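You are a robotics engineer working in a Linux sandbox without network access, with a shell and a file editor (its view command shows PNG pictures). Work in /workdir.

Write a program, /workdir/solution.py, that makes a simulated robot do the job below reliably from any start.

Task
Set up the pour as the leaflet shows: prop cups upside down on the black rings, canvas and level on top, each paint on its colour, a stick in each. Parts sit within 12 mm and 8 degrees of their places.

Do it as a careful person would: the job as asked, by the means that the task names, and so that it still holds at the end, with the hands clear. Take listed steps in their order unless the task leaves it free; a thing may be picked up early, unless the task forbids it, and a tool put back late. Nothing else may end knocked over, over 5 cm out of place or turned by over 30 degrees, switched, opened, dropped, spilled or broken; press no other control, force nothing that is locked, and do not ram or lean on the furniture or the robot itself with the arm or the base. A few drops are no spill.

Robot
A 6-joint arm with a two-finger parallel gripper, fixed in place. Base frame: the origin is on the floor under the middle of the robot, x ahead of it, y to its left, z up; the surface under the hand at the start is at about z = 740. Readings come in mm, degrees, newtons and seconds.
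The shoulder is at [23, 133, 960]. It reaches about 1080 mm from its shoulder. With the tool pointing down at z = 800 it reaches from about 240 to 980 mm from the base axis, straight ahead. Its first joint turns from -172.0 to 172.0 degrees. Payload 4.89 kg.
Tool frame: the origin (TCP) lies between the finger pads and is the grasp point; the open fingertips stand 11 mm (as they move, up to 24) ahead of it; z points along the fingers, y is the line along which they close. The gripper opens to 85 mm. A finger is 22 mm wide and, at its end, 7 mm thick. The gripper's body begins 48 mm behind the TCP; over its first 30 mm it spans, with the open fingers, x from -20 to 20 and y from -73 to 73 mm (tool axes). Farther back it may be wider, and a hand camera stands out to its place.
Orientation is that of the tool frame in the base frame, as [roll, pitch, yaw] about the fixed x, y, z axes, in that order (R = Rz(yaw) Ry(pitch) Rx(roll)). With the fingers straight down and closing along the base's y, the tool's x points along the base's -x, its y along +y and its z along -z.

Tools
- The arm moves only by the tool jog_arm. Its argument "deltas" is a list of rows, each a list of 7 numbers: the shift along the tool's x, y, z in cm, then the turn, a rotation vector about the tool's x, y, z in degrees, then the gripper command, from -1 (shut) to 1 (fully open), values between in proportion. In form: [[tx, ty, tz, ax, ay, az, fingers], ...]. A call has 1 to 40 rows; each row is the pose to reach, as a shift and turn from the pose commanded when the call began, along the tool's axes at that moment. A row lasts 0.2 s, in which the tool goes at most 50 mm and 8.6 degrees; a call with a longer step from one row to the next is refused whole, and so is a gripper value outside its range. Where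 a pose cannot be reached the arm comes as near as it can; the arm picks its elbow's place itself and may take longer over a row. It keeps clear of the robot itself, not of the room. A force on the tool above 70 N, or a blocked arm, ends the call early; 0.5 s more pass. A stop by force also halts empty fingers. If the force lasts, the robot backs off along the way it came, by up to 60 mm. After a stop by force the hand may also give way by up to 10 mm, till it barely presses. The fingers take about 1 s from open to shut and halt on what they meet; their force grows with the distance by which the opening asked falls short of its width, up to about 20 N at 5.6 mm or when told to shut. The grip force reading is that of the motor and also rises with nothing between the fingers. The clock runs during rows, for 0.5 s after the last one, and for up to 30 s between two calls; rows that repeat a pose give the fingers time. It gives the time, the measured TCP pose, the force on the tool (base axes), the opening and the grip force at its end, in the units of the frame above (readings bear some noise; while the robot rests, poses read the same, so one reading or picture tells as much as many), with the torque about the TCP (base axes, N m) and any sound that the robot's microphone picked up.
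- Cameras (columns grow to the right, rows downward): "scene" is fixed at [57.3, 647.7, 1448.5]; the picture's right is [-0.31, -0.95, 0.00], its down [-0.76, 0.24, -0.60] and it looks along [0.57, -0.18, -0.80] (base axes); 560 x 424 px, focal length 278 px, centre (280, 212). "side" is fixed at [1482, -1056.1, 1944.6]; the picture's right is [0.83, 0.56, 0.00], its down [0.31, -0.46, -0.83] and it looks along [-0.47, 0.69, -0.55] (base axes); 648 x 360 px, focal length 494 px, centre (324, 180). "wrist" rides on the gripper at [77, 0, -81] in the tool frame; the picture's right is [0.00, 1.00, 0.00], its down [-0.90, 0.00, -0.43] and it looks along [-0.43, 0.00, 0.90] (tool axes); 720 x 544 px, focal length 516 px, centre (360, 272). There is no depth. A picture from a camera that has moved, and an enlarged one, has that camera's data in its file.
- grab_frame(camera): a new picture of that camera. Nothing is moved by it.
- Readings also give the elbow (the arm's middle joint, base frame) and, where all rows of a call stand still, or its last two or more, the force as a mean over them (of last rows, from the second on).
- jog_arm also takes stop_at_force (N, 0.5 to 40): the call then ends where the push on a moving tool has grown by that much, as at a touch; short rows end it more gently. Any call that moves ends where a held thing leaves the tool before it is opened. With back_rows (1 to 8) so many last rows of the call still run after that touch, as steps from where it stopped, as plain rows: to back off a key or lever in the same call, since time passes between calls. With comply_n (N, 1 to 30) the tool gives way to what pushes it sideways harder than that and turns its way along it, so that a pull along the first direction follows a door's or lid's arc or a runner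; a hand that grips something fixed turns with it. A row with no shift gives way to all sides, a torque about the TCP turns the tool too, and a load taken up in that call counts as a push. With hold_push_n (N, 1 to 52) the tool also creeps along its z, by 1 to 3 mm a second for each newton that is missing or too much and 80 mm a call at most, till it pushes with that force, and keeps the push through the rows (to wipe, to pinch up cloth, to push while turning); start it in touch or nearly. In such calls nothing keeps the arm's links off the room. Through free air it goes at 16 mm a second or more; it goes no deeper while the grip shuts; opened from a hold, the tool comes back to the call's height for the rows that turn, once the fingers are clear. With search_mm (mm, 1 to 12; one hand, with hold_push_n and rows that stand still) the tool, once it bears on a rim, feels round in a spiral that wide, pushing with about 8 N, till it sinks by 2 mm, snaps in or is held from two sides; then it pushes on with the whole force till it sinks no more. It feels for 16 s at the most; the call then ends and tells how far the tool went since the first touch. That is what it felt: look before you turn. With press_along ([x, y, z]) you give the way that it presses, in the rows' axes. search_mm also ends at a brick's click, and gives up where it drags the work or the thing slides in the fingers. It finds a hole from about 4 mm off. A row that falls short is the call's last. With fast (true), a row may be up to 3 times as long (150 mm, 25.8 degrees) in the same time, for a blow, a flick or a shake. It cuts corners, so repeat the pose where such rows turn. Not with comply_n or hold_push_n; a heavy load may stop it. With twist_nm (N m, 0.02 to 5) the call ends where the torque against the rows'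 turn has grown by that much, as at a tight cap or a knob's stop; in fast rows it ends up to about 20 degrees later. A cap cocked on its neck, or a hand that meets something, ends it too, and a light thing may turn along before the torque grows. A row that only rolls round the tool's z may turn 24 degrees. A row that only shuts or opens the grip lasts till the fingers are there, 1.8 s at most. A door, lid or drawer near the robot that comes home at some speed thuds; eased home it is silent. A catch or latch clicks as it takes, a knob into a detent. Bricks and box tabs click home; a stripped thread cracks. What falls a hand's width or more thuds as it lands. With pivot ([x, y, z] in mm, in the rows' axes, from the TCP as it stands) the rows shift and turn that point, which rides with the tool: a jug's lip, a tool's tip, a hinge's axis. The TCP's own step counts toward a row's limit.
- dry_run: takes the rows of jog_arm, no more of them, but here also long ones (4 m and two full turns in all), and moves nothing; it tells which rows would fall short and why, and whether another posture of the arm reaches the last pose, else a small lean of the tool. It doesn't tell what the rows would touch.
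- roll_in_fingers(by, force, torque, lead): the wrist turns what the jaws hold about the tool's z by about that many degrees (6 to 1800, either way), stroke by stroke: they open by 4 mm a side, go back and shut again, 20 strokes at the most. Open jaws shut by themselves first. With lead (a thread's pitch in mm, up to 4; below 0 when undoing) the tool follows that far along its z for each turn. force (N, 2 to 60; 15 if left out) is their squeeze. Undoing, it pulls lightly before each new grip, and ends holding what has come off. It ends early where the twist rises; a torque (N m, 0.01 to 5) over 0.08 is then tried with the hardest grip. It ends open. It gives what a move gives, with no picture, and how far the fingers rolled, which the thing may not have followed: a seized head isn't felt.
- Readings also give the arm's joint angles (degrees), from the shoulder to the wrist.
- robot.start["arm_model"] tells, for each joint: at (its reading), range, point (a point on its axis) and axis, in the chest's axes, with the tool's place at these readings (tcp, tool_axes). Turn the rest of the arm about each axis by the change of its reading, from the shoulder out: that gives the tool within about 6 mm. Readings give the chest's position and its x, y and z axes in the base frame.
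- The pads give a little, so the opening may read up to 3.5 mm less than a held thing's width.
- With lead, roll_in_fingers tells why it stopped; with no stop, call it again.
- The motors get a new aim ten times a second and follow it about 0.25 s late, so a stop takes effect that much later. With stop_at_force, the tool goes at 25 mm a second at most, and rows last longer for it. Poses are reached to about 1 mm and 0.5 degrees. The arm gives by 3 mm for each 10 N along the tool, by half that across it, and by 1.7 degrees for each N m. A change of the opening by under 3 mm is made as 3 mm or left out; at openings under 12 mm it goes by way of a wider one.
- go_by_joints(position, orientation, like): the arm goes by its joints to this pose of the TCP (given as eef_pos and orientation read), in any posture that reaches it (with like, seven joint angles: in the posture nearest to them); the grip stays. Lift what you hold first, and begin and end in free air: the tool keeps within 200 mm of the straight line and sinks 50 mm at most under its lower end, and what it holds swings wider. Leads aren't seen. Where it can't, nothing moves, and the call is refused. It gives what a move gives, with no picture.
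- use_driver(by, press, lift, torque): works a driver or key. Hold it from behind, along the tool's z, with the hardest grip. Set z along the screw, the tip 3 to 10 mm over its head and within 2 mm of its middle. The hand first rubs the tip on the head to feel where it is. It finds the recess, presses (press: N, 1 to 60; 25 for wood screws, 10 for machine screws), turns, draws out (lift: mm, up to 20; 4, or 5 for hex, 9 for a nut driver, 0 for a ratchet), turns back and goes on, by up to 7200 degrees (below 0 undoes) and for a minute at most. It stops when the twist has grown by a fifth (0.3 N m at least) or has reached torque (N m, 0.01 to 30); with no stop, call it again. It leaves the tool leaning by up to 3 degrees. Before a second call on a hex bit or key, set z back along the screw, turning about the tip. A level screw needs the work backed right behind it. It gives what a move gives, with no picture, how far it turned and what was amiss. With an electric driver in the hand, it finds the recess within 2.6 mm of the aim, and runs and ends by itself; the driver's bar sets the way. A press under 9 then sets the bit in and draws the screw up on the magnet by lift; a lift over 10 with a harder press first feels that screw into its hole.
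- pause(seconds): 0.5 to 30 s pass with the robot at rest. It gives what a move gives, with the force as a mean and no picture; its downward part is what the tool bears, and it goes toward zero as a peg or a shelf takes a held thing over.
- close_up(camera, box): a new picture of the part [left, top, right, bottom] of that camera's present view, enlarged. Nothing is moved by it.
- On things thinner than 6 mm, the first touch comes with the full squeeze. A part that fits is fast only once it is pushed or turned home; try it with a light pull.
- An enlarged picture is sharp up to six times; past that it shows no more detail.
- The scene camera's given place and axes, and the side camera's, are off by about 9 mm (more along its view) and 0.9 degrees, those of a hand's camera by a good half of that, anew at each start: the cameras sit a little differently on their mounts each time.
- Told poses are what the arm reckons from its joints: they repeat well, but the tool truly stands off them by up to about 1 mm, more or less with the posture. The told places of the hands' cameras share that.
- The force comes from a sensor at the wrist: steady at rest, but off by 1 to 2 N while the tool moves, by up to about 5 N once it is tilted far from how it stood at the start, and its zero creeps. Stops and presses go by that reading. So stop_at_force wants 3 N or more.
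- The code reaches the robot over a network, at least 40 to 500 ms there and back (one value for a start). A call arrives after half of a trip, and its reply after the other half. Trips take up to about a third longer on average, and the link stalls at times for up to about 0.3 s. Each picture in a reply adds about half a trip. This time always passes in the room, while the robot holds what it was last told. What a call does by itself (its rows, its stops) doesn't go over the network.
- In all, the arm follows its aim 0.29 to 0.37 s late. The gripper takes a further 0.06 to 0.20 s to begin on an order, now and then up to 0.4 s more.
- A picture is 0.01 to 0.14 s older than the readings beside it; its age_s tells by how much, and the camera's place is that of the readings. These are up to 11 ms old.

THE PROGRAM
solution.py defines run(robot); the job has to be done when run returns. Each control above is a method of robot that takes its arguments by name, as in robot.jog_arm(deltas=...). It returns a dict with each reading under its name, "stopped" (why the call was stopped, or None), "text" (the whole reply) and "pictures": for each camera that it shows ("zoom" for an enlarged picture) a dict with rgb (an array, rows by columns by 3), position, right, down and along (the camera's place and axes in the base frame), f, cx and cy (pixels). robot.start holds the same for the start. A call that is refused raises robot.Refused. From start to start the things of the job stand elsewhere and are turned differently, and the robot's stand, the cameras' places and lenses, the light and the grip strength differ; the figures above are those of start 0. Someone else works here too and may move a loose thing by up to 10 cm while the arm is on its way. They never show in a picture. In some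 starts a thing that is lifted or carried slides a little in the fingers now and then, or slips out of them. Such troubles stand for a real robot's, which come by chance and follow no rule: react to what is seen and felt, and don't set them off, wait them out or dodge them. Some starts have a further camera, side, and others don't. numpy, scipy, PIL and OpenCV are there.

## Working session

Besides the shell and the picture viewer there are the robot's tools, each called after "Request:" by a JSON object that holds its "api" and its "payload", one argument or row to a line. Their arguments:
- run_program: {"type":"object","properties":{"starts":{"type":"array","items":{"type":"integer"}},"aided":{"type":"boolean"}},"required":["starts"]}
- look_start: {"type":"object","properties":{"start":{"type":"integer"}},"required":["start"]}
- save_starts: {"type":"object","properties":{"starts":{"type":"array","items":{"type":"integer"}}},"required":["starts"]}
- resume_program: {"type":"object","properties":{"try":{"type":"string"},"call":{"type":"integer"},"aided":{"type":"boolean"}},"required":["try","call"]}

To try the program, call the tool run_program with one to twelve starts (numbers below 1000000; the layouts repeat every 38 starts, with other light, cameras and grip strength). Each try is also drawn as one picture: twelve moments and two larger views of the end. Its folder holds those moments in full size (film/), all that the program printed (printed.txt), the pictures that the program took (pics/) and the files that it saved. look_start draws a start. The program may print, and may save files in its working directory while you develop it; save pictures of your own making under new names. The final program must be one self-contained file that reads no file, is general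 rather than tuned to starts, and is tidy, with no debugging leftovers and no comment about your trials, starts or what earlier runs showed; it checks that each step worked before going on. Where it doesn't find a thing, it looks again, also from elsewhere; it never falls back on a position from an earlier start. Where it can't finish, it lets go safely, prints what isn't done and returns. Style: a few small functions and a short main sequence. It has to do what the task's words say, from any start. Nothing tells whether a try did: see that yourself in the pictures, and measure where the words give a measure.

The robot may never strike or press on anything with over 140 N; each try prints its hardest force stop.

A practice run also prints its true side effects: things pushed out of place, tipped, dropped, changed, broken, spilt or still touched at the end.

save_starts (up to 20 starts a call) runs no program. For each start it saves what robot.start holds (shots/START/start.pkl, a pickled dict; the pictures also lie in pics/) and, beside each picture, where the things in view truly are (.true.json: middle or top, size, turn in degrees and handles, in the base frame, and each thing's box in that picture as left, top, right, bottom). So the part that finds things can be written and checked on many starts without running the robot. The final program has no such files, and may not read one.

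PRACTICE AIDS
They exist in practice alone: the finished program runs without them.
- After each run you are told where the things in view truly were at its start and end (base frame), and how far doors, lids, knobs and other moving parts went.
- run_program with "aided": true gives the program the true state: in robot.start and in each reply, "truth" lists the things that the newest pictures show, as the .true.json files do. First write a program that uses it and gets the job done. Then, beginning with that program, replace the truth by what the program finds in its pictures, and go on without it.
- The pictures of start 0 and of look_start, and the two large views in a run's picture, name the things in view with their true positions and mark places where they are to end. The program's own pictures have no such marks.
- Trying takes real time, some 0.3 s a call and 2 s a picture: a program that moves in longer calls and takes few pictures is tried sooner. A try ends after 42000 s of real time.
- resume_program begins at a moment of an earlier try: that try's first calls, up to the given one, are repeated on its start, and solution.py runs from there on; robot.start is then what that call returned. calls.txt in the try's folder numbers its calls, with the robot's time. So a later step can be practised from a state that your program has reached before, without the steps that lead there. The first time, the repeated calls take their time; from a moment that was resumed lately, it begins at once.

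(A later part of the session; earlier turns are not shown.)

```bash
cd /workdir && sed -n 330,700p dev/main.py
```

```text
        for point, axis, own in zip(model['point'], model['axis'], turns):
            points.append(turn @ point + shift)
            axes.append(turn @ axis)
            turn = turn @ own
            shift = points[-1] - turn @ point
        return turn @ model['tcp'] + shift, turn @ model['tool_axes'].T, np.array(points), np.array(axes)

    def reaches(self, p, R, like=HAND_DOWN):
        """Whether the pose is within the joints' ranges, with room to spare, in that kind of posture."""
        joints = np.r_[bearing(p) - 12, like[1:]]
        if like is HAND_DOWN:
            joints[6] = wrap(joints[0] + 90 - bearing(R.apply(Y)))
        for _ in range(30):
            tcp, turn, points, axes = self.forward(joints)
            error = np.r_[(p - tcp) / 300, Rotation.from_matrix(R.as_matrix() @ turn.T).as_rotvec()]
            if abs(error).max() < 2e-3:
                spare = np.minimum(joints - self.model['range'][:, 0], self.model['range'][:, 1] - joints)
                return (spare >= (5, 5, 0, 3, 5, 12, 8)).all() and joints[3] > 10
            jacobian = np.r_[np.cross(axes, tcp - points).T / 300, axes.T]
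            change = np.degrees(jacobian.T @ np.linalg.solve(jacobian @ jacobian.T + 1e-3 * np.eye(6), error))
            joints += change * min(1, 25 / abs(change).max())
        return False

    def rows(self, poses):
        back = self.R.inv()
        return [np.r_[back.apply(p - self.p) / 10, (back * R).as_rotvec(degrees=True), 2 * gap / OPEN - 1].tolist()
                for p, R, gap in poses]

    def can_follow(self, poses):
        return 'fall short' not in self.robot.dry_run(deltas=self.rows(poses))['text']

    def follow(self, poses, step=35, turn=7, **stops):
        """Goes through (position, rotation, gap) poses; tells whether it came to the last."""
        rows, (p0, R0) = [], (self.p, self.R)
        for p, R, gap in poses:
            twist = (R0.inv() * R).as_rotvec(degrees=True)
            count = int(max(np.linalg.norm(p - p0) / step, np.linalg.norm(twist) / turn)) + 1
            rows += [(p0 + (p - p0) * t, R0 * Rotation.from_rotvec(twist * t, degrees=True), gap)
                     for t in np.arange(1, count + 1) / count]
            p0, R0 = p, R
        rows.append(rows[-1])
        while rows:
            batch, rows = rows[:40], rows[40:]
            self.gap = batch[-1][2]
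            self.note(self.robot.jog_arm(deltas=self.rows(batch), **stops))
            if 'left the tool' in (self.reply['stopped'] or '') and self.holds():
                rows = batch[np.argmin([np.linalg.norm(p - self.p) for p, _, _ in batch]) + 1:] + rows
            elif self.reply['stopped'] or np.linalg.norm(batch[-1][0] - self.p) > 6:
                return False
        return True

    def move(self, p, R=None, gap=None, **options):
        return self.follow([(p, self.R if R is None else R, self.gap if gap is None else gap)], **options)

    def grip(self, gap):
        """Sets the opening, easing onto a soft thing, and waits until the fingers are still."""
        if 0 < gap < self.gap:
            self.robot.jog_arm(deltas=self.rows([(self.p, self.R, step) for step in np.linspace(gap + 12, gap, 25)]))
        self.gap = gap
        self.note(self.robot.jog_arm(deltas=self.rows([(self.p, self.R, gap)])))
        still = 0
        for _ in range(12):
            before = self.reply['finger_gap']
            self.note(self.robot.pause(seconds=.5))
            still = still + 1 if abs(self.reply['finger_gap'] - before) < .7 else 0
            if still == 2:
                break

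    def holds(self, width=None):
        if width or not self.gap:
            return abs(self.reply['finger_gap'] - width) < 4 if width else self.reply['finger_gap'] > 5
        return self.reply['grasp_force'] > .45

    def swing(self, *postures):
        for joints in postures:
            p, turn = self.forward(joints)[:2]
            self.note(self.robot.go_by_joints(position=p.tolist(), like=joints.tolist(),
                                              orientation=Rotation.from_matrix(turn).as_euler('xyz', degrees=True).tolist()))


# ---------------------------------------------------------------- the bench

@dataclass(eq=False)
class Part:
    name: str
    kind: Kind
    pose: np.ndarray
    tracked: bool = True

    def covers(self, points, margin=0):
        return np.any([within(points, self.pose, a, b, r + margin) for a, b, r, _ in self.kind.solids], 0)

    def sits_at(self, goal, tolerance=5):
        turned = abs(wrap(self.pose[3] - goal[3], self.kind.symmetry)) if self.kind.symmetry else 0
        return apart(self.pose, goal) < tolerance and abs(self.pose[2] - goal[2]) < 6 and turned < tolerance * .7


class Bench:
    """What stands where, kept up to date from pictures, and moves that keep clear of it."""
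    CELL, CORNER, MIDDLE = 3, -300, np.array([520., 480, TABLE])

    def __init__(self, robot):
        self.arm, self.parts, self.mount, self.tray = Arm(robot), [], np.zeros(6), None
        self.full_slots = list(SLOTS)

    def every(self, kind):
        return [part for part in self.parts if part.kind is kind]

    def on_tray(self, place, z=TRAY_FLOOR):
        return riding(self.tray.pose, place + UP * (z - TRAY_FLOOR))

    def sticks(self):
        return [Part('stick', STICK, riding(holder.pose, slot)) for holder in self.every(HOLDER) for slot in self.full_slots]

    def photo(self):
        return View(self.arm.robot.grab_frame(camera='wrist')['pictures']['wrist'], self.arm.gap, self.mount)

    def ground(self, point):
        """The height of the surface on which a thing at this point would stand."""
        if any(canvas.covers(point) and canvas.pose[2] == PROP_TOP for canvas in self.every(CANVAS)):
            return CANVAS_TOP
        return TRAY_FLOOR if self.tray.covers(point) else TABLE

    def relocate(self, part, views, centre, radius, least=None):
        """Searches for a part, also tilted on the tray's lip unless it has a score to beat; tells whether it was found."""
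        rivals = [other for other in self.every(part.kind) if other is not part]
        for kind in [part.kind] + ([] if least else PERCHED.get(part.kind, [])):
            for pose, score in kind.search(views, centre, radius, 12):
                if score > (least or SURE + .05) and not any(other.covers(pose) for other in rivals):
                    part.pose = np.r_[at(pose, self.ground(pose) if part.kind.grip_height else pose[2]), pose[3]]
                    return True
        return False

    def track(self, part, view):
        """Updates the pose of a part that the view should show; tells whether it was seen."""
        if view.shows(placed(part.kind.outline[:, :3], part.pose)).mean() < .7:
            return False
        pose, score = part.kind.refine([view], part.pose, 4)
        if score < SURE:
            return self.relocate(part, [view], part.pose, 130)
        part.pose = pose
        self.relocate(part, [view], pose, 130, score + .1)
        return True

    def look(self):
        view = self.photo()
        return view, [part for part in self.parts if part.tracked and self.track(part, view)]

    def inspect(self, point, distance, turn=0):
        """Looks at a point from that far away, with the camera turned that much from the robot's side."""
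        for lean in (0, 12, 24, 36):
            R = down(bearing(point) + turn, lean)
            p = point[:3] - R.apply(np.array([-.43, 0, .9]) * distance + (77, 0, -81))
            if self.arm.reaches(p, R):
                self.travel(p, bearing(point) + turn, lean, OPEN)
                break
        return self.look()

    def sweep(self, radius, z, lean):
        """Pictures of the whole table, taken on an arc above everything on it."""
        views = []
        for azimuth in sorted(range(-4, 82, 17), reverse=bearing(self.arm.p) > 40):
            self.travel(at(unit(azimuth) * radius, z), azimuth, lean, OPEN)
            views.append(self.photo())
        return views

    def seek(self, part):
        """Finds a part from further back, then from either side, then anywhere on the table."""
        for distance, turn in ((330, 0), (400, 45), (400, -45)):
            view, seen = self.inspect(part.pose, distance, turn)
            if part in seen or self.relocate(part, [view], part.pose, 300):
                return
        if not self.relocate(part, self.sweep(560, 1150, 10), at(part.pose, TABLE), 800):
            raise Unfinished(f'the {part.name} cannot be found standing as it should')

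    def face(self, part):
        """Looks squarely at an oblong part, or else seeks it; returns the view."""
        for _ in range(TRIES):
            view, seen = self.inspect(part.pose, 340, self.away(part.pose) - bearing(part.pose))
            if part in seen:
                return view
            self.seek(part)
        raise Unfinished(f'the {part.name} cannot be made out')

    def heights(self, margin, *without):
        """A function that gives the top of whatever stands within the margin of each point."""
        steps = np.arange(self.CORNER, 1300, self.CELL)
        cells = np.stack(np.meshgrid(steps, steps, indexing='ij'), -1)
        tops = np.full(cells.shape[:2], float(TABLE))
        for part in self.parts + self.sticks():
            for a, b, rounding, height in part.kind.solids if part not in without else ():
                tops = np.maximum(tops, within(cells, part.pose, a, b, rounding + margin) * (part.pose[2] + height))

        def top(points):
            cell = np.clip(np.rint((points[..., :2] - self.CORNER) / self.CELL), 0, len(steps) - 1).astype(int)
            return tops[cell[..., 0], cell[..., 1]]
        return top

    def stances(self, part, pose, headings, leans):
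        """Each (heading, lean) in which the open hand fits around a part at this pose, the roomiest and plainest first."""
        shape, now = hand_shape(part.kind.entry_gap), bearing(self.arm.R.apply(Y)) - 90
        options = sorted(product(headings, leans), key=lambda pair: 6 * abs(pair[1]) + .5 * abs(wrap(pair[0] - now))
                         + .6 * abs(wrap(pair[0] - bearing(pose))))
        for margin in (14, 8, 3):
            top = self.heights(margin, part, self.tray)
            for heading, lean in options:
                R = down(heading, lean)
                p = grip_point(part, pose, R)
                points = p + R.apply(shape)
                if (points[:, 2] > top(points) + 2).all() and self.arm.reaches(p, R) and self.arm.reaches(above(p), R):
                    yield heading, lean

    def travel(self, goal, heading, lean, gap, load=None):
        """Goes to a pose over or around what is in the way; a load stays as low as it safely can."""
        arm, start = self.arm, self.arm.p
        heading_now = bearing(arm.R.apply(Y)) - 90
        lean_now = np.degrees(np.arcsin(arm.R.apply(UP) @ unit(heading_now)))
        ends = [bearing(p) - 15 + wrap(h - bearing(p) + 15) for p, h in ((start, heading_now), (goal, heading))]
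        count = int(max(apart(start, goal) / 18, abs(ends[1] - ends[0]) / 6, abs(lean - lean_now) / 6)) + 3
        progress = np.linspace(0, 1, count) ** 2
        if np.hypot(*goal[:2]) > np.hypot(*start[:2]):
            progress = 1 - progress[::-1]
        turns = [down(ends[0] + t * (ends[1] - ends[0]), lean_now + t * (lean - lean_now)) for t in progress]
        shape = hand_shape(max(gap, arm.gap))
        if load:
            a, b, rounding, _ = load.kind.solids[0]
            underside = circle(rounding, 0)[0] if rounding else oblong(a, b, 0)[0]
            shape = np.r_[shape, arm.R.inv().apply(placed(underside, load.pose) - start)]
        swept, top, plans = np.array([R.apply(shape) for R in turns]), self.heights(12, load), []
        for route in self.routes(start, goal, count, 7 if load else 3):
            needed = (top(route[:, None] + swept) - swept[..., 2]).max(1) + 14
            route[:, 2] = np.maximum(route[:, 2], np.max([needed, np.r_[needed[1:], 0], np.r_[0, needed[:-1]]], 0))
            length = np.linalg.norm(np.diff(np.r_[[start], route, [goal]], axis=0), axis=1).sum()
            plans.append((length * (1 + (route[:, 2] - start[2]).mean() / 20 if load else 1), route))
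        for _, route in sorted(plans, key=lambda plan: plan[0])[:60]:
            if all(arm.reaches(p, R) for p, R in zip(route[1:], turns[1:])):
                poses = [(route[0], arm.R, arm.gap)] + [(p, R, gap) for p, R in zip(route, turns)]
                arrived = arm.follow(poses)
                if arrived or load and not arm.holds():
                    return arrived
                break
        raise Unfinished('the way is blocked')

    def routes(self, start, goal, count, choices):
        """The straight way, and detours that stay behind the tray's front edge, over the table."""
        yield along([start, goal], count)
        side, way = unit(bearing(goal - start) + 90), goal - start
        offsets = np.linspace(-25, 25, 2 * choices + 1) * choices
        for (t, u), a, b in product(((.05, .95), (.3, .7)), offsets, offsets):
            corners = [start, start + way * t + side * a, start + way * u + side * b, goal]
            if not self.tray or all((p - self.tray.pose[:3]) @ unit(self.away()) > -120 for p in corners[1:3]):
                yield along(corners, count)

    def away(self, pose=None):
        """The heading across the tray, or another oblong, that points away from the robot."""
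        pose = self.tray.pose if pose is None else pose
        return bearing(pose) + wrap(pose[3] + 90 - bearing(pose), 180)


def grip_point(part, pose, R):
    return at(pose, pose[2] + part.kind.grip_height - 10) - R.apply(UP) * 10


def above(p):
    return at(p, max(HOVER, p[2] + 40))


# ---------------------------------------------------------------- finding everything

def find_tray(bench, views):
    """Finds the tray and calibrates the camera on its marks."""
    guesses = [np.r_[pose[:3] - unit(pose[3] + turn) * SPOTS[:, 0].mean(), pose[3] + turn]
               for pose, _ in PALETTE.search(views, at(bench.MIDDLE, TRAY_FLOOR), 600, 3) for turn in (0, 180)]
    tray = max(guesses, key=lambda guess: len(mark_sightings(views, guess)))
    for turn in (80, -80):
        heading = bench.away(tray) + turn
        bench.travel(at(tray[:3] - unit(heading) * 110, 1060), heading, 0, OPEN)
        views.append(bench.photo())
    bench.mount, tray = calibrate(views, tray)
    bench.tray = Part('tray', TRAY, tray)
    bench.parts.append(bench.tray)


WANTED = (('canvas', CANVAS, BLOCK_TOP, 1), ('prop cup', PROP, TABLE, 4), ('paint cup', PAINT, TABLE, 4),
          ('level', LEVEL, TABLE, 1), ('stick holder', HOLDER, TABLE, 1), ('leaflet', LEAFLET, TABLE, 1))


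def find_parts(bench, views):
    """Adds the parts that the views show to the bench; returns the names of those still missing."""
    for name, kind, z, count in WANTED:
        if len(bench.every(kind)) < count:
            margin = 120 if kind is LEAFLET else 10

            def free(places):
                return ~np.any([part.covers(places, margin) for part in bench.parts], 0)
            for pose, score in kind.search(views, at(bench.MIDDLE, z), 720, 2 * count + 4, free):
                if score > SURE and free(pose) and len(bench.every(kind)) < count:
                    bench.parts.append(Part(name, kind, pose, kind is not LEAFLET))
    return [name for name, kind, _, count in WANTED if len(bench.every(kind)) < count]


def survey(bench):
    """Finds all parts; returns each paint cup with the spot of its colour."""
    bench.arm.move(at(bench.arm.p, max(bench.arm.p[2], 1060)), gap=OPEN)
    views = bench.sweep(560, 1150, 10)
    find_tray(bench, views)
    if find_parts(bench, views):
        views += bench.sweep(700, 1080, 15)
        missing = find_parts(bench, views)
        if missing:
            raise Unfinished('not found: ' + ', '.join(missing))
    bench.parts.append(Part('block', BLOCK, bench.every(CANVAS)[0].pose - (0, 0, 40, 0), False))
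    paints = bench.every(PAINT)
    spot_hues = [mean_hue(views, spot + circle(12, 0)[0]) for spot in placed(SPOTS, bench.tray.pose)]
    cup_hues = [mean_hue(views, placed(np.r_[circle(24, 32)[0], circle(10, 42)[0]], cup.pose)) for cup in paints]
    order = linear_sum_assignment(abs(wrap(np.subtract.outer(spot_hues, cup_hues))))[1]
    return [(paints[i], spot) for i, spot in zip(order, SPOTS)]


# ---------------------------------------------------------------- cups and level

def plan_grip(bench, part, goal):
    """Headings at the part and at its goal, and one lean for both, so that the part arrives upright."""
    def headings(pose):
        return pose[3] + np.array([0, 180]) if part.kind.symmetry else bench.away() + np.arange(0, 360, 15)

    at_goal = cache(lambda lean: next(bench.stances(part, goal, headings(goal), [lean]), None))
    for heading, lean in bench.stances(part, part.pose, headings(part.pose), range(-40, 41, 8)):
        if at_goal(lean):
            return heading, at_goal(lean)[0], lean
    raise Unfinished(f'there is no room for the hand at the {part.name}')


def hover(bench, part, goal):
    """Brings the open hand over a part until a last look finds all as planned; returns the plan for the grip."""
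    for _ in range(TRIES):
        expected = {other: other.pose.copy() for other in bench.parts}
        first, last, lean = plan_grip(bench, part, goal)
        p = above(grip_point(part, part.pose, down(first, lean)))
        bench.travel(p, first, lean, max(part.kind.entry_gap, 60))
        bench.arm.move(p)
        seen = bench.look()[1]
        if part not in seen:
            bench.seek(part)
        elif all(other.sits_at(expected[other]) for other in seen):
            return first + (wrap(part.pose[3] - expected[part][3], 180) if part.kind.symmetry else 0), last, lean
    raise Unfinished(f'the {part.name} cannot be approached')


def take(arm, part, R):
    """Grips a part from above; tells whether it is held."""
    p = grip_point(part, part.pose, R)
    arm.move(at(p, arm.p[2]), R, part.kind.entry_gap)
    if not arm.move(p, step=10, stop_at_force=5):
        return False
    arm.grip(part.kind.grip_gap)
    return arm.holds()


def let_go(arm, gap):
    arm.grip(gap)
    arm.move(above(arm.p), step=15)


def put(bench, part, goal):
    """Carries a cup or the level to its goal, as often as it takes for a look to find it there."""
    arm = bench.arm
    for _ in range(TRIES + 1):
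        first, last, lean = hover(bench, part, goal)
        if part.sits_at(goal):
            return
```

```bash
cd /workdir && sed -n '700,$p' dev/main.py; ls; ls dev; cat dev/harness.py; cat dev/inject.py; cat /tmp/x.py
```

```text
            return
        if take(arm, part, down(first, lean)):
            p = grip_point(part, goal, down(last, lean))
            bench.travel(p + 14 * UP, last, lean, arm.gap, part)
            if arm.holds():
                arm.move(p + 14 * UP, step=15)
                arm.move(p - UP, step=1.5, stop_at_force=3)
                part.pose = goal.copy()
            else:
                part.pose[:3] = at(arm.p, bench.ground(arm.p))
        let_go(arm, part.kind.entry_gap)
    raise Unfinished(f'the {part.name} does not stay in its place')


def put_all(bench, jobs, z=TRAY_FLOOR):
    """Puts parts on their places on the tray, until one look from above finds them all there."""
    for _ in range(TRIES):
        for part, place in jobs:
            if not part.sits_at(bench.on_tray(place, z), 7):
                put(bench, part, bench.on_tray(place, z))
        middle = bench.on_tray(np.mean([place for _, place in jobs], 0), z + 30)
        seen = bench.inspect(middle, 340, bench.away() - bearing(middle))[1]
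        for part in [part for part, _ in jobs if part not in seen]:
            bench.seek(part)
        if all(part.sits_at(bench.on_tray(place, z), 7) for part, place in jobs):
            return
    raise Unfinished(f'the {jobs[0][0].name} does not stay in its place')


def set_props(bench):
    """The nearest props, which need the least lean, go to the rings with the least room."""
    props = sorted(bench.every(PROP), key=lambda prop: np.hypot(*prop.pose[:2]))
    rings = sorted(RINGS, key=lambda ring: apart(bench.on_tray(ring), bench.every(CANVAS)[0].pose))
    put_all(bench, list(zip(props, rings)))


# ---------------------------------------------------------------- canvas

def overhang(bench, canvas):
    """How far the canvas lies to the left of its block's middle."""
    return (canvas.pose - bench.every(BLOCK)[0].pose)[:3] @ unit(bench.away(canvas.pose) + 90)


def slide_canvas(bench):
    """Pushes the canvas along its block, off the tray and far enough for a finger to pass under it."""
    arm, canvas = bench.arm, bench.every(CANVAS)[0]
    for _ in range(TRIES):
        bench.face(canvas)
        if overhang(bench, canvas) > 17:
            return
        heading = bench.away(canvas.pose) + 90
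        touch = at(canvas.pose[:3] - unit(heading) * 112.5, BLOCK_TOP + 15)
        bench.travel(at(touch - unit(heading) * 10, HOVER), heading, 0, OPEN)
        if arm.move(touch - unit(heading) * 10, step=10, stop_at_force=5):
            arm.move(touch + unit(heading) * (22 - overhang(bench, canvas)), step=4, stop_at_force=10)
            canvas.pose[:2] += (arm.p - touch)[:2]
            arm.move(arm.p - unit(heading) * 6)
        arm.move(at(arm.p, HOVER))
    raise Unfinished('the canvas does not slide on its block')


def jaws(bench, pose, offset, skew, tilt, lift, gap, depth=24):
    """The hand on the canvas's near edge, which rests on the lower pad, lifted by so much."""
    heading = bench.away(pose)
    R = down(heading, 90 - tilt) * Rotation.from_euler('ZY', [90, skew], degrees=True)
    rest = pose[:3] - unit(heading) * 76 + unit(heading + 90) * offset + UP * lift
    return rest + R.apply([0, gap / 2, depth - fingertip(gap)]), R, gap


def plan_canvas_grip(bench, canvas, goal):
    """A place on the near edge, beside the block, and the least skew with which the arm gets there."""
    for skew in range(0, 41, 5):
        offset = 54 - overhang(bench, canvas) + skew / 4 if canvas.pose[2] < PROP_TOP else 0
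        poses = [jaws(bench, pose, offset, skew, 8, lift, OPEN, depth)
                 for pose in (canvas.pose, goal) for lift, depth in ((90, -30), (-3, -30), (-3, 24), (60, 24))]
        if all(bench.arm.reaches(p, R, HAND_LEVEL) for p, R, _ in poses) and bench.arm.can_follow(poses):
            return offset, skew
    raise Unfinished('the canvas is out of reach')


def carry_canvas(bench, canvas, goal):
    """Takes the canvas by its near edge and lays it on the props."""
    arm, pose, grip = bench.arm, canvas.pose, plan_canvas_grip(bench, canvas, goal)
    front, R, _ = jaws(bench, pose, *grip, 8, -3, OPEN, -20)
    entered = (arm.follow([(at(front, 910), R, OPEN), (front, R, OPEN)], 25)
               and arm.follow([jaws(bench, pose, *grip, 8, -3, OPEN)], 8, stop_at_force=6))
    if entered:
        arm.follow([jaws(bench, pose, *grip, 8, min(20, 2.3 * k - 3), OPEN - 5 * k) for k in range(1, 14)])
        arm.move(jaws(bench, pose, *grip, 8, 20, 17)[0], gap=0)
        arm.grip(0)
        if not (arm.holds(17) and arm.move(at(arm.p, 850), step=10)
                and arm.move(*jaws(bench, goal, *grip, 5, 45, 17, 22)[:2], step=20, turn=4) and arm.holds(17)):
            raise Unfinished('the canvas is not held')
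        arm.move(jaws(bench, goal, *grip, 5, 21, 17, 22)[0], step=10)
        arm.move(jaws(bench, goal, *grip, 5, 12, 17, 22)[0], step=1, stop_at_force=3)
        arm.follow([(arm.p + UP * max(0, k - 8), arm.R, 17 + 4 * k) for k in range(1, 12)])
        canvas.pose = goal.copy()
    arm.move(arm.p - arm.R.apply(UP) * 45, step=10)
    p, turn = arm.forward(HAND_LEVEL)[:2]
    arm.follow([(at(arm.p, 880), arm.R, arm.gap), (p, Rotation.from_matrix(turn), OPEN)])


def lay_canvas(bench):
    arm, canvas = bench.arm, bench.every(CANVAS)[0]
    goal, halfway = bench.on_tray(RINGS.mean(0), PROP_TOP), .6 * HAND_DOWN + .4 * HAND_LEVEL
    slide_canvas(bench)
    for prop in bench.every(PROP):
        prop.tracked = False
    bench.tray.tracked = False
    for _ in range(TRIES):
        bench.travel(at(unit(55) * 520, 1120), 55, 0, OPEN)
        arm.swing(halfway, HAND_LEVEL)
        carry_canvas(bench, canvas, goal)
        arm.swing(halfway, HAND_DOWN)
        bench.face(canvas)
        if canvas.sits_at(goal, 7):
            canvas.tracked = False
            return
    raise Unfinished('the canvas does not lie square on the props')


# ---------------------------------------------------------------- sticks

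def draw_stick(bench):
    """Draws the next stick out of the holder; returns it and the hand's lean against it, if it is held."""
    arm, holder = bench.arm, bench.every(HOLDER)[0]
    bench.full_slots.sort(key=lambda slot: apart(riding(holder.pose, slot), bench.tray.pose))
    stick, heading = bench.sticks()[0], bench.away(holder.pose)
    lean = next((lean for lean in range(8, 41, 4) if arm.reaches(at(stick.pose, 925), down(heading, lean))), 40)
    p = above(grip_point(stick, stick.pose, down(heading, lean)))
    bench.travel(p, heading, lean, 50)
    arm.move(p)
    stick.pose, score = STICK.search([bench.look()[0]], stick.pose, 9, 1)[0]
    if score > SURE and take(arm, stick, arm.R) and arm.holds(10) and arm.move(arm.p + UP * 45, step=10):
        stick.pose[2] += 45
        del bench.full_slots[0]
        return stick, lean


def count_sticks(bench):
    holder = bench.every(HOLDER)[0]
    view = bench.face(holder)
    bench.full_slots = [slot for slot in SLOTS if STICK.search([view], riding(holder.pose, slot), 6, 1)[0][1] > SURE]


def find_fallen_stick(bench, places):
    """The two ends of a stick near one of these places that is neither in the holder nor set in a cup."""
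    tops = ([stick.pose[:3] + 114 * UP for stick in bench.sticks()]
            + [placed(stick_ends(54), stick.pose)[1] for stick in bench.every(STIRRER)])
    for place in places:
        views = [bench.inspect(at(place, TABLE), 380, turn)[0] for turn in (70, 0, -70)]
        found = [(score, placed(stick_ends(pitch), pose)) for pitch, kind in FALLEN.items()
                 for pose, score in kind.search(views, at(place, TABLE + 2), 140, 4)]
        for score, ends in sorted(found, key=lambda pair: -pair[0]):
            if score > .48 and all(np.linalg.norm(ends[1] - top) > 22 for top in tops):
                return ends
    raise Unfinished('a stick that fell cannot be found')


def pinches(bench, ends):
    """Each way to pinch a fallen stick near an end, so that a hand leaning by at most 52 degrees holds it upright."""
    for length, (foot, top) in product((104, 84), (ends[::1], ends[::-1])):
        axis = (top - foot) / 114
        spot, slant = foot + axis * length, np.degrees(np.arccos(axis[2]))
        leans = [lean for lean in range(-48, 41, 8) if 0 <= lean + slant <= 52]
        grip = Part('stick', STICK, np.r_[at(spot, max(spot[2], 763)) - 102 * UP, 0])
        for heading, lean in islice(bench.stances(grip, grip.pose, [bearing(axis)], leans), 1):
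            yield foot, at(spot, max(spot[2], 754)) - 10 * down(heading, lean).apply(UP), heading, lean, slant


def pick_up_stick(bench, ends, choice):
    """Pinches a fallen stick; returns it and the hand's lean against it."""
    arm, ways = bench.arm, list(pinches(bench, ends))
    if not ways:
        raise Unfinished('a stick that fell is out of reach')
    foot, p, heading, lean, slant = ways[choice % len(ways)]
    bench.travel(above(p), heading, lean, STICK.entry_gap)
    arm.move(above(p))
    if arm.move(p + 16 * UP, step=10, stop_at_force=5):
        arm.move(p, step=1.5, stop_at_force=4)
        arm.grip(0)
        return Part('stick', STICK, np.r_[foot, 0]), lean + slant


def stand_stick(bench, stick, lean, cup):
    """Lowers the held stick into a cup and leans it on the rim; tells whether it is seen there."""
    arm, heading, across = bench.arm, bench.away(), unit(bench.tray.pose[3] + 90)
    foot, sense = arm.R.inv().apply(stick.pose[:3] - arm.p), np.sign(across @ unit(heading))

    def holding(rise, tilt):
        R = down(heading, min(lean - sense * tilt, 56))
        return cup.pose[:3] + UP * (3 + rise) - 11 * across - R.apply(foot), R, 0

    if not bench.travel(holding(68, 0)[0], heading, lean, 0, stick):
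        return False
    arm.follow([holding(68, 0), holding(14, 0)], 15)
    arm.follow([holding(14 - 2 * k, 5 * k) for k in range(1, 5)])
    arm.follow([holding(0, 20)], 1, stop_at_force=3)
    arm.grip(30)
    arm.move(arm.p + UP * 40, gap=60, step=15)
    expected = riding(np.r_[cup.pose[:3], bench.tray.pose[3]], 22 * Y)
    for look in (bench.look, partial(bench.inspect, cup.pose, 330)):
        pose, score = STIRRER.search([look()[0]], expected, 12)[0]
        if score > SURE:
            bench.parts.append(Part('stick', STIRRER, pose, False))
            return True
    return False


def add_stick(bench, cup):
    """Gets a stick into the cup: a fallen one if there is any, else the next from the holder."""
    places, picks = [cup.pose, bench.every(HOLDER)[0].pose], count()
    for _ in range(TRIES + 2):
        if len(bench.full_slots) + len(bench.every(STIRRER)) < len(SLOTS):
            held = pick_up_stick(bench, find_fallen_stick(bench, places), next(picks))
        else:
            held = draw_stick(bench)
        if held and stand_stick(bench, *held, cup):
            return
        places.insert(0, bench.arm.p)
        let_go(bench.arm, STICK.entry_gap)
        count_sticks(bench)
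    raise Unfinished('a stick does not stay in its cup')


def add_sticks(bench, cups):
    for cup in cups:
        add_stick(bench, cup)


# ---------------------------------------------------------------- the job

def withdraw(arm):
    """Sets down whatever is still held and takes the hand clear."""
    if arm.gap < 55 and arm.holds():
        arm.move(at(arm.p, TABLE + 25), step=5, stop_at_force=3)
        arm.grip(arm.reply['finger_gap'] + 20)
    arm.move(arm.p - arm.R.apply(UP) * 50, step=15)
    arm.move(at(arm.p * .9, max(arm.p[2], 1000)))


def run(robot):
    bench = Bench(robot)
    try:
        paints = survey(bench)
        slide_canvas(bench)
        set_props(bench)
        lay_canvas(bench)
        put_all(bench, [(bench.every(LEVEL)[0], RINGS.mean(0))], CANVAS_TOP)
        put_all(bench, paints)
        add_sticks(bench, [cup for cup, _ in paints])
        print('The pour is set up.')
    except (Unfinished, robot.Refused) as trouble:
        print(f'Not done: {trouble}')
    withdraw(bench.arm)
dev
log.txt
pics
runs
shots
solution.py
start0
base.py
build.sh
canv.py
common.py
data.py
ed.py
ev.py
fake.py
fakeall.sh
grips.py
harness.py
head.py
inject.py
kin2.py
kin3.py
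kin_test.py
leaf.png
leaf2.png
m_scene_0.png
m_scene_12.png
m_scene_24.png
m_scene_36.png
m_wrist_0.png
m_wrist_12.png
m_wrist_24.png
m_wrist_36.png
main.py
montage.py
mounts.pkl
proto.py
proto2.py
rl.py
see.py
see0.py
shots.py
stats.py
sum.py
t.png
t1.py
t2.py
t3.py
t4.py
t5.py
tile.py


# ================= dev harness
import traceback as _tb, time as _time
_L = open('log.txt', 'w', buffering=1)
def _f(v, n=0): return '[' + ' '.join('%.*f' % (n, x) for x in v) + ']'
class _Logged:
    def __init__(s, r): s.r, s.start, s.Refused, s.n = r, r.start, r.Refused, 0
    def __getattr__(s, name):
        def call(**kw):
            s.n += 1
            who = '/'.join(f.name for f in _tb.extract_stack()[:-1] if f.name not in ('run', '<module>', 'call', '<listcomp>', 'follow', 'photo', '_look2', 'put_all', 'set_props', 'lay_canvas', 'add_sticks', 'survey') and 'solution' in f.filename)
            try: o = getattr(s.r, name)(**kw)
            except s.Refused as e:
                print(s.n, name, who, 'REFUSED', e, file=_L); raise
            if name == 'grab_frame':
                print(s.n, 'PIC', who, file=_L)
                for t in o.get('truth') or []: print('      truth', t['name'], _f(t['centre'], 1), t.get('yaw'), t.get('size'), file=_L)
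            elif name == 'dry_run': print(s.n, 'DRY', who, o['text'][:150], file=_L)
            else:
                print(s.n, 't%.0f' % o['t'], name[:3] + str(len(kw.get('deltas', ''))), who, _f(o['eef_pos']), _f(o['orientation']), 'F', _f(o['contact_force'], 1), 'g%.1f/%.1f' % (o['finger_gap'], o['grasp_force']),
                      ('STOP:' + o['stopped'][:70] + (" row's line" if "row's line" in o['stopped'] else '')) if o['stopped'] else '', ('HEARD:' + str(o['heard'])) if o.get('heard') else '', file=_L)
            return o
        return call
_look = Bench.look
def _look2(b):
    before = {p: p.pose.copy() for p in b.parts}
    v, seen = _look(b)
    for p in seen:
        d = apart(before[p], p.pose)
        print('    saw', p.name, _f(p.pose, 1), 'd%.1f' % d, 's%.2f' % match(p.kind.outline, [v], p.pose, 2), 'JUMP' if d > 8 else '', file=_L)
    return v, seen
Bench.look = _look2
_survey = survey
def survey(b):
    t = _time.time(); o = _survey(b)
    print('  mount', _f(b.mount, 1), 'cpu %.0f' % (_time.time() - t), file=_L)
    for p in b.parts: print('  part', p.name, _f(p.pose, 1), file=_L)
    return o
_run = run
def run(robot):
    try: _run(_Logged(robot))
    except Exception:
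        print(_tb.format_exc()[-600:])


# ---- drop injection
_rng = None
_travel = Bench.travel
_dropped = set()
def _travel2(b, goal, heading, lean, gap, load=None):
    global _rng
    arm = b.arm
    if _rng is None: _rng = np.random.default_rng(int(abs(arm.robot.start['eef_pos'][0]) * 10) + SEED)
    key = (len(b.every(STIRRER)), 'stick') if load and 'stick' in load.name else load
    if not load or key in _dropped or _rng.random() > DROP.get(load.name, 0):
        return _travel(b, goal, heading, lean, gap, load)
    _dropped.add(key)
    raw = arm.robot.jog_arm
    def jog(deltas, **kw):
        del arm.robot.__dict__['jog_arm']
        k = int(_rng.integers(2, max(3, len(deltas) - 1))); rows = [list(r) for r in deltas[:k + 3]]
        for r in rows[k - 1:]: r[6] += .3 if gap else .65
        print('  DROP', load.name, k, len(deltas), file=_L)
        raw(deltas=rows)
        o = raw(deltas=[[0] * 6 + [deltas[0][6]]] * 3)
        o['stopped'] = 'the held thing left the tool'
        return o
    arm.robot.jog_arm = jog
    return _travel(b, goal, heading, lean, gap, load)
Bench.travel = _travel2
SEED=0; DROP={'stick':1}
def set_props(bench): pass
def lay_canvas(bench): pass
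def slide_canvas(bench): pass
_pa=put_all
def put_all(bench,jobs,z=TRAY_FLOOR):
    if z==TRAY_FLOOR: _pa(bench,jobs,z)
_ff=find_fallen_stick
def find_fallen_stick(bench,places):
    e=_ff(bench,places); print('  FALLEN',_f(e[0]),_f(e[1]),'mid',_f(e.mean(0)),'ways',[(int(w[2]),w[3],int(w[4])) for w in pinches(bench,e)],file=_L); return e
_as=add_stick
def add_stick(bench,cup):
    try: _as(bench,cup); print('  RESULT ok',file=_L)
    except Unfinished as e: print('  RESULT',e,file=_L); raise
```

```bash
cd /workdir && ls runs | tail -30; ls runs/029_start125; grep -n -A14 "FALLEN" runs/029_start125/log.txt | grep -v truth | cut -c1-200 | head -120
```

```text
024_start108
024_start109
024_start110
024_start111
024_start112
024_start113
025_start113
025_start114
025_start115
025_start116
025_start117
025_start118
025_start119
025_start120
025_start121
025_start122
025_start123
025_start124
026_start108
027_start108
028_start125
028_start126
028_start127
028_start128
028_start129
028_start130
029_start125
029_start126
029_start128
029_start130
calls.txt
film
film.png
log.txt
pics
printed.txt
solution.py
540:  FALLEN [708 508 743] [628 589 743] mid [668 549 743] ways [(134, -40, 90), (134, -40, 90), (-45, -40, 90)]
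541-140 t341 jog40 add_stick/add_stick/pick_up_stick/_travel2/travel [625 582 848] [180 -39 -47] F [-1.9 -2.1 0.7] g24.6/0.0  
542-141 t342 jog4 add_stick/add_stick/pick_up_stick/_travel2/travel [631 586 830] [180 -40 -45] F [-2.3 -2.0 0.6] g24.6/0.0  
543-142 t343 jog2 add_stick/add_stick/pick_up_stick/move [631 586 830] [180 -40 -45] F [-2.5 -2.2 0.4] g24.6/0.0  
544-143 t346 jog7 add_stick/add_stick/pick_up_stick/move [631 587 777] [180 -40 -45] F [-2.2 -2.2 1.2] g24.6/0.1  
545-144 t348 jog12 add_stick/add_stick/pick_up_stick/move [631 587 770] [180 -40 -45] F [-2.2 -2.6 1.9] g24.6/0.5 STOP:stopped in row 9: the force on the tool changed by as much as was aske row's line
546-145 t350 jog1 add_stick/add_stick/pick_up_stick/grip [631 587 770] [180 -40 -45] F [-2.1 -2.5 1.3] g0.0/26.9  
547-146 t351 pau0 add_stick/add_stick/pick_up_stick/grip [631 587 770] [180 -40 -45] F [-2.1 -2.4 1.2] g0.0/26.6  
548-147 t352 pau0 add_stick/add_stick/pick_up_stick/grip [631 587 770] [180 -40 -45] F [-2.1 -2.7 1.4] g0.0/27.1  
549-148 t359 jog31 add_stick/add_stick/stand_stick/_travel2/travel [498 394 931] [180 50 -133] F [2.2 0.5 -1.9] g0.0/26.6  
550-149 t361 jog6 add_stick/add_stick/stand_stick [497 394 872] [180 50 -133] F [1.5 -0.1 -1.2] g0.0/26.9  
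551-150 t363 jog5 add_stick/add_stick/stand_stick [524 424 866] [-180 30 -133] F [1.8 -0.4 -0.4] g0.0/26.8  
552-151 t365 jog7 add_stick/add_stick/stand_stick [525 424 861] [180 30 -133] F [1.4 -0.4 -0.2] g0.0/26.9  
553-152 t366 jog1 add_stick/add_stick/stand_stick/grip [525 424 861] [180 30 -133] F [1.6 -0.4 -0.2] g30.0/0.1  
554-153 t367 pau0 add_stick/add_stick/stand_stick/grip [525 424 861] [180 30 -133] F [1.6 -0.3 -0.1] g30.0/0.0  
--
753:  FALLEN [628 589 743] [708 508 743] mid [668 548 743] ways [(134, -40, 90), (-45, -40, 90), (134, -40, 90)]
754-178 t445 jog14 add_stick/add_stick/pick_up_stick/_travel2/travel [692 525 830] [180 -40 134] F [1.1 3.8 -2.7] g24.2/0.1  
755-179 t446 jog2 add_stick/add_stick/pick_up_stick/move [692 525 830] [180 -40 134] F [1.2 3.6 -2.5] g24.2/0.0  
756-180 t449 jog7 add_stick/add_stick/pick_up_stick/move [692 524 778] [180 -40 134] F [1.2 3.6 -2.5] g24.2/0.0  
757-181 t451 jog12 add_stick/add_stick/pick_up_stick/move [692 524 777] [180 -40 134] F [1.8 4.1 -2.2] g24.2/0.0 STOP:stopped in row 4: the force on the tool changed by as much as was aske row's line 
758-182 t452 jog1 add_stick/add_stick/pick_up_stick/grip [692 524 777] [180 -40 134] F [1.5 4.0 -2.2] g0.0/26.6  
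759-183 t453 pau0 add_stick/add_stick/pick_up_stick/grip [692 524 777] [180 -40 134] F [1.4 3.9 -2.5] g0.0/26.4  
760-184 t454 pau0 add_stick/add_stick/pick_up_stick/grip [692 524 777] [180 -40 134] F [1.3 4.1 -2.4] g0.0/26.4  
761-185 t461 jog30 add_stick/add_stick/stand_stick/_travel2/travel [493 390 914] [180 50 -133] F [1.9 -0.8 -1.5] g0.0/26.8  
762-186 t463 jog6 add_stick/add_stick/stand_stick [492 391 852] [180 50 -133] F [2.0 0.1 -1.2] g0.0/27.0  
763-187 t465 jog5 add_stick/add_stick/stand_stick [515 415 850] [180 30 -133] F [1.5 -1.2 -0.5] g0.0/27.0  
764-188 t467 jog7 add_stick/add_stick/stand_stick [515 414 844] [180 30 -133] F [1.4 -0.3 -0.2] g0.0/26.9  
765-189 t468 jog1 add_stick/add_stick/stand_stick/grip [515 414 844] [-180 30 -133] F [1.3 -0.4 -0.5] g30.0/0.1  
766-190 t469 pau0 add_stick/add_stick/stand_stick/grip [515 414 844] [-180 30 -133] F [1.6 -0.4 -0.3] g30.0/0.1  
767-191 t470 pau0 add_stick/add_stick/stand_stick/grip [515 414 844] [-180 30 -133] F [1.4 -0.4 -0.1] g30.0/0.1  
--
1020:  FALLEN [628 589 743] [708 508 743] mid [668 548 743] ways [(134, -40, 90), (-45, -40, 90), (134, -40, 90)]
1021-221 t578 jog40 add_stick/add_stick/pick_up_stick/_travel2/travel [638 568 846] [180 -40 -47] F [-2.3 -2.6 0.9] g23.8/0.0  
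1022-222 t579 jog4 add_stick/add_stick/pick_up_stick/_travel2/travel [645 572 831] [180 -40 -46] F [-2.5 -2.6 1.1] g23.8/0.0  
1023-223 t580 jog2 add_stick/add_stick/pick_up_stick/move [645 572 829] [180 -40 -46] F [-2.3 -2.5 1.6] g23.8/0.0  
1024-224 t584 jog7 add_stick/add_stick/pick_up_stick/move [644 572 778] [180 -40 -46] F [-2.3 -1.8 1.6] g23.8/0.0  
1025-225 t586 jog13 add_stick/add_stick/pick_up_stick/move [645 572 770] [180 -40 -46] F [-2.1 -2.1 1.8] g23.8/0.0 STOP:stopped in row 9: the force on the tool changed by as much as was aske row's lin
1026-226 t587 jog1 add_stick/add_stick/pick_up_stick/grip [645 572 770] [180 -40 -46] F [-2.3 -2.0 1.2] g0.0/26.3  
1027-227 t588 pau0 add_stick/add_stick/pick_up_stick/grip [645 572 770] [180 -40 -46] F [-2.1 -2.3 0.9] g0.0/26.6  
1028-228 t589 pau0 add_stick/add_stick/pick_up_stick/grip [645 572 770] [180 -40 -46] F [-2.4 -1.9 1.0] g0.0/26.0  
1029-229 t596 jog31 add_stick/add_stick/stand_stick/_travel2/travel [497 395 912] [-180 50 -133] F [1.8 -0.1 -1.3] g0.0/26.3  
1030-230 t598 jog6 add_stick/add_stick/stand_stick [497 396 851] [-180 50 -133] F [1.7 0.2 -1.1] g0.0/26.3  
1031-231 t600 jog5 add_stick/add_stick/stand_stick [518 420 848] [180 30 -133] F [1.6 -0.7 -0.4] g0.0/26.1  
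1032-232 t602 jog8 add_stick/add_stick/stand_stick [520 420 841] [180 30 -134] F [1.3 -0.2 0.0] g0.0/26.6  
1033-233 t604 jog1 add_stick/add_stick/stand_stick/grip [519 420 841] [180 30 -134] F [1.5 -0.2 0.0] g30.0/0.2  
1034-234 t605 pau0 add_stick/add_stick/stand_stick/grip [519 420 841] [180 30 -134] F [1.4 -0.2 0.2] g30.0/0.1  
--
1342:  FALLEN [628 589 743] [709 508 743] mid [668 548 743] ways [(135, -40, 90), (-44, -40, 90), (135, -40, 90)]
1343-271 t738 jog40 add_stick/add_stick/pick_up_stick/_travel2/travel [625 581 848] [180 -39 -47] F [-2.5 -1.7 0.6] g23.8/0.1  
1344-272 t739 jog4 add_stick/add_stick/pick_up_stick/_travel2/travel [630 586 829] [-180 -40 -45] F [-2.3 -2.2 0.6] g23.8/0.2  
1345-273 t740 jog2 add_stick/add_stick/pick_up_stick/move [631 587 830] [-180 -40 -45] F [-2.5 -2.3 0.3] g23.8/0.1  
1346-274 t743 jog7 add_stick/add_stick/pick_up_stick/move [631 586 777] [-180 -40 -45] F [-2.0 -2.4 1.2] g23.8/0.0  
1347-275 t746 jog12 add_stick/add_stick/pick_up_stick/move [631 586 771] [-180 -40 -45] F [-1.9 -2.4 1.7] g23.8/0.1 STOP:stopped in row 8: the force on the tool changed by as much as was aske row's li
1348-276 t747 jog1 add_stick/add_stick/pick_up_stick/grip [631 586 771] [-180 -40 -45] F [-2.1 -2.3 1.1] g0.0/26.3  
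1349-277 t748 pau0 add_stick/add_stick/pick_up_stick/grip [631 586 771] [-180 -40 -45] F [-1.9 -2.4 1.3] g0.0/27.1  
1350-278 t749 pau0 add_stick/add_stick/pick_up_stick/grip [631 586 771] [-180 -40 -45] F [-2.1 -2.3 1.3] g0.0/27.2  
1351-279 t756 jog31 add_stick/add_stick/stand_stick/_travel2/travel [497 394 931] [180 50 -133] F [2.3 0.1 -1.5] g0.0/26.9  
1352-280 t758 jog6 add_stick/add_stick/stand_stick [497 395 871] [180 50 -133] F [2.0 0.2 -0.7] g0.0/26.8  
1353-281 t760 jog5 add_stick/add_stick/stand_stick [524 423 866] [-180 30 -133] F [1.6 -0.6 -0.8] g0.0/27.0  
1354-282 t762 jog7 add_stick/add_stick/stand_stick [524 424 860] [180 30 -133] F [1.6 -0.2 -0.1] g0.0/26.2  
1355-283 t764 jog1 add_stick/add_stick/stand_stick/grip [524 424 860] [180 30 -133] F [1.7 -0.3 0.0] g30.0/0.1  
1356-284 t765 pau0 add_stick/add_stick/stand_stick/grip [524 424 860] [180 30 -133] F [1.9 0.0 0.1] g30.0/0.1  
--
1720:  FALLEN [628 589 743] [709 508 743] mid [668 549 743] ways [(134, -40, 90), (-45, -40, 90), (134, -40, 90)]
1721-327 t920 jog14 add_stick/add_stick/pick_up_stick/_travel2/travel [692 525 829] [180 -40 135] F [1.0 4.4 -2.8] g24.6/0.0  
1722-328 t921 jog2 add_stick/add_stick/pick_up_stick/move [692 525 830] [-180 -40 135] F [0.9 4.5 -2.3] g24.6/0.0  
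1723-329 t924 jog7 add_stick/add_stick/pick_up_stick/move [692 525 778] [-180 -40 135] F [1.4 4.7 -2.3] g24.6/0.1  
1724-330 t926 jog12 add_stick/add_stick/pick_up_stick/move [693 525 771] [-180 -40 135] F [1.7 5.1 -1.5] g24.6/0.0 STOP:stopped in row 8: the force on the tool changed by as much as was aske row's lin
1725-331 t927 jog1 add_stick/add_stick/pick_up_stick/grip [693 525 771] [-180 -40 135] F [1.4 4.7 -2.2] g0.0/23.9  
1726-332 t928 pau0 add_stick/add_stick/pick_up_stick/grip [693 525 771] [-180 -40 135] F [1.3 4.6 -2.4] g0.0/24.1  
1727-333 t929 pau0 add_stick/add_stick/pick_up_stick/grip [693 525 771] [-180 -40 135] F [1.3 4.5 -2.3] g0.0/23.8  
1728-334 t936 jog30 add_stick/add_stick/stand_stick/_travel2/travel [495 396 912] [-180 50 -133] F [1.8 0.1 -1.5] g0.0/23.9  
1729-335 t938 jog6 add_stick/add_stick/stand_stick [496 396 852] [-180 50 -133] F [1.9 0.2 -1.3] g0.0/24.2  
1730-336 t940 jog5 add_stick/add_stick/stand_stick [518 420 848] [180 30 -134] F [1.3 -0.2 -0.5] g0.0/24.1  
1731-337 t942 jog7 add_stick/add_stick/stand_stick [518 420 841] [180 30 -134] F [1.3 -0.5 -0.5] g0.0/24.6  
1732-338 t944 jog1 add_stick/add_stick/stand_stick/grip [518 420 842] [180 30 -134] F [1.3 -0.4 -0.2] g30.0/0.1  
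1733-339 t945 pau0 add_stick/add_stick/stand_stick/grip [518 420 842] [180 30 -134] F [1.1 -0.1 -0.3] g30.0/0.0  
1734-340 t946 pau0 add_stick/add_stick/stand_stick/grip [518 420 842] [180 30 -134] F [1.3 -0.4 -0.6] g30.0/0.0  
```

```bash
cd /workdir && cat dev/rl.py; cat dev/ed.py; cat dev/sum.py; cat dev/fakeall.sh; wc -l dev/fake.py
```

```text
import sys,re,glob,json; sys.path.insert(0,'/workdir/dev')
import numpy as np,cv2
from main import *
from common import loadpic
np.set_printoptions(precision=1,suppress=True,linewidth=200)
def vec(l,k=0): return np.array(re.findall(r'\[([^]]*)\]',l)[k].split(),float)
class Run:
    def __init__(s,name):
        s.d=glob.glob('/workdir/runs/'+name)[0]; s.L=open(s.d+'/log.txt').read().split('\n')
        s.mount=[vec(l) for l in s.L if l.startswith('  mount')][0]
        files=sorted(f for f in glob.glob(s.d+'/pics/*_wrist.png') if '000_' not in f); s.pics={}; gap=85; k=0
        for l in s.L:
            m=re.search(r' g([\d.]+)/',l)
            if m: gap=float(m.group(1))
            if ' PIC ' in l and k<len(files): s.pics[int(l.split()[0])]=(files[k],gap,l); k+=1
    def view(s,n): f,g,_=s.pics[n]; return View(loadpic(f),g,s.mount)
    def file(s,n): return s.pics[n][0]
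    def parts(s): return [(l[7:l.index('[')-1],vec(l)) for l in s.L if l.startswith('  part')]
def draw(v,items,im=None):
    im=v.picture['rgb'][:,:,::-1].copy() if im is None else im
    for outline,pose in items:
        P=placed(outline[:,:3],pose); F=placed(outline[:,6:9],pose*(0,0,0,1))
        for p,f,u in zip(P,F,v.pixel(P)):
            if f@(v.eye-p)>0: cv2.circle(im,tuple(int(round(x)) for x in np.clip(u,-9,9999)),2,(0,255,0),-1)
    return im
def tile(ims,cols=2,w=640,out='/tmp/t.png'):
    ims=[cv2.resize(i,(w,int(w*i.shape[0]/i.shape[1])),interpolation=cv2.INTER_AREA) for i in ims]
    while len(ims)%cols: ims.append(ims[0]*0)
    cv2.imwrite(out,np.vstack([np.hstack(ims[j:j+cols]) for j in range(0,len(ims),cols)]))
class Ed:
    def __init__(s,f='/workdir/dev/main.py'): s.f=f; s.s=open(f).read()
    def __call__(s,a,b):
        assert s.s.count(a)==1,(s.s.count(a),a); s.s=s.s.replace(a,b)
    def between(s,a,z,b):
        assert s.s.count(a)==1,(s.s.count(a),a); i=s.s.index(a); j=s.s.index(z,i+1); s.s=s.s[:i]+b+s.s[j:]
    def save(s): open(s.f,'w').write(s.s)
import sys,re,glob
for d in sorted(glob.glob('/workdir/runs/%s*'%sys.argv[1]),key=lambda d:int(d.split('start')[1])):
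    L=open(d+'/log.txt').read().split('\n'); out=[]; n=0
    pr=open(d+'/printed.txt').read().strip()
    takes=sum('take/grip' in l and 'jog' in l for l in L)
    low=[]
    for l in L:
        m=re.match(r'(\d+) ',l)
        if m: n=int(m.group(1))
        if 'HEARD' in l: out.append('%d %s %s'%(n,l.split()[3],l.split('HEARD:')[1]))
        elif 'JUMP' in l: out.append('%d'%n+' '.join(re.sub(r'\[.*\]','',l).split()[1:-1]).join((' ','')))
        elif 'REFUSED' in l: out.append(l[:150])
        elif 'PIC' in l and 'seek' in l: out.append('%d seek'%n)
        elif 'STOP' in l and not (re.search(r' (put/move|stand_stick|carry_canvas/move|put/set_down\S*) ',l) and "row's line" in l) and 'grip' not in l.split()[3]: out.append('%d STOP %s %s'%(n,l.split()[3],re.search(r'g[\d.]+/[\d.]+',l).group(0)))
        m=re.search(r'saw (\w+).* s([\d.]+)',l)
        if m and float(m.group(2))<.38: low.append('%d:%s%s'%(n,m.group(1)[:3],m.group(2)[1:]))
    print(d.split('/')[-1],'n',n,'takes',takes,'' if pr=='The pour is set up.' else pr[-200:],'|','; '.join(out[:14]),('| low '+' '.join(low[:6])) if low else '')
cd /workdir; (python dev/fake.py $(seq 0 2 37) > /tmp/a.txt 2>&1 &  python dev/fake.py $(seq 1 2 37) > /tmp/b.txt 2>&1; wait); cat /tmp/a.txt /tmp/b.txt | sed -z 's/ The pour is set up.\n//g' | sed 's/rows [0-9]* //; s/spare \[[^]]*\]//' | cut -c1-250
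58 dev/fake.py
```

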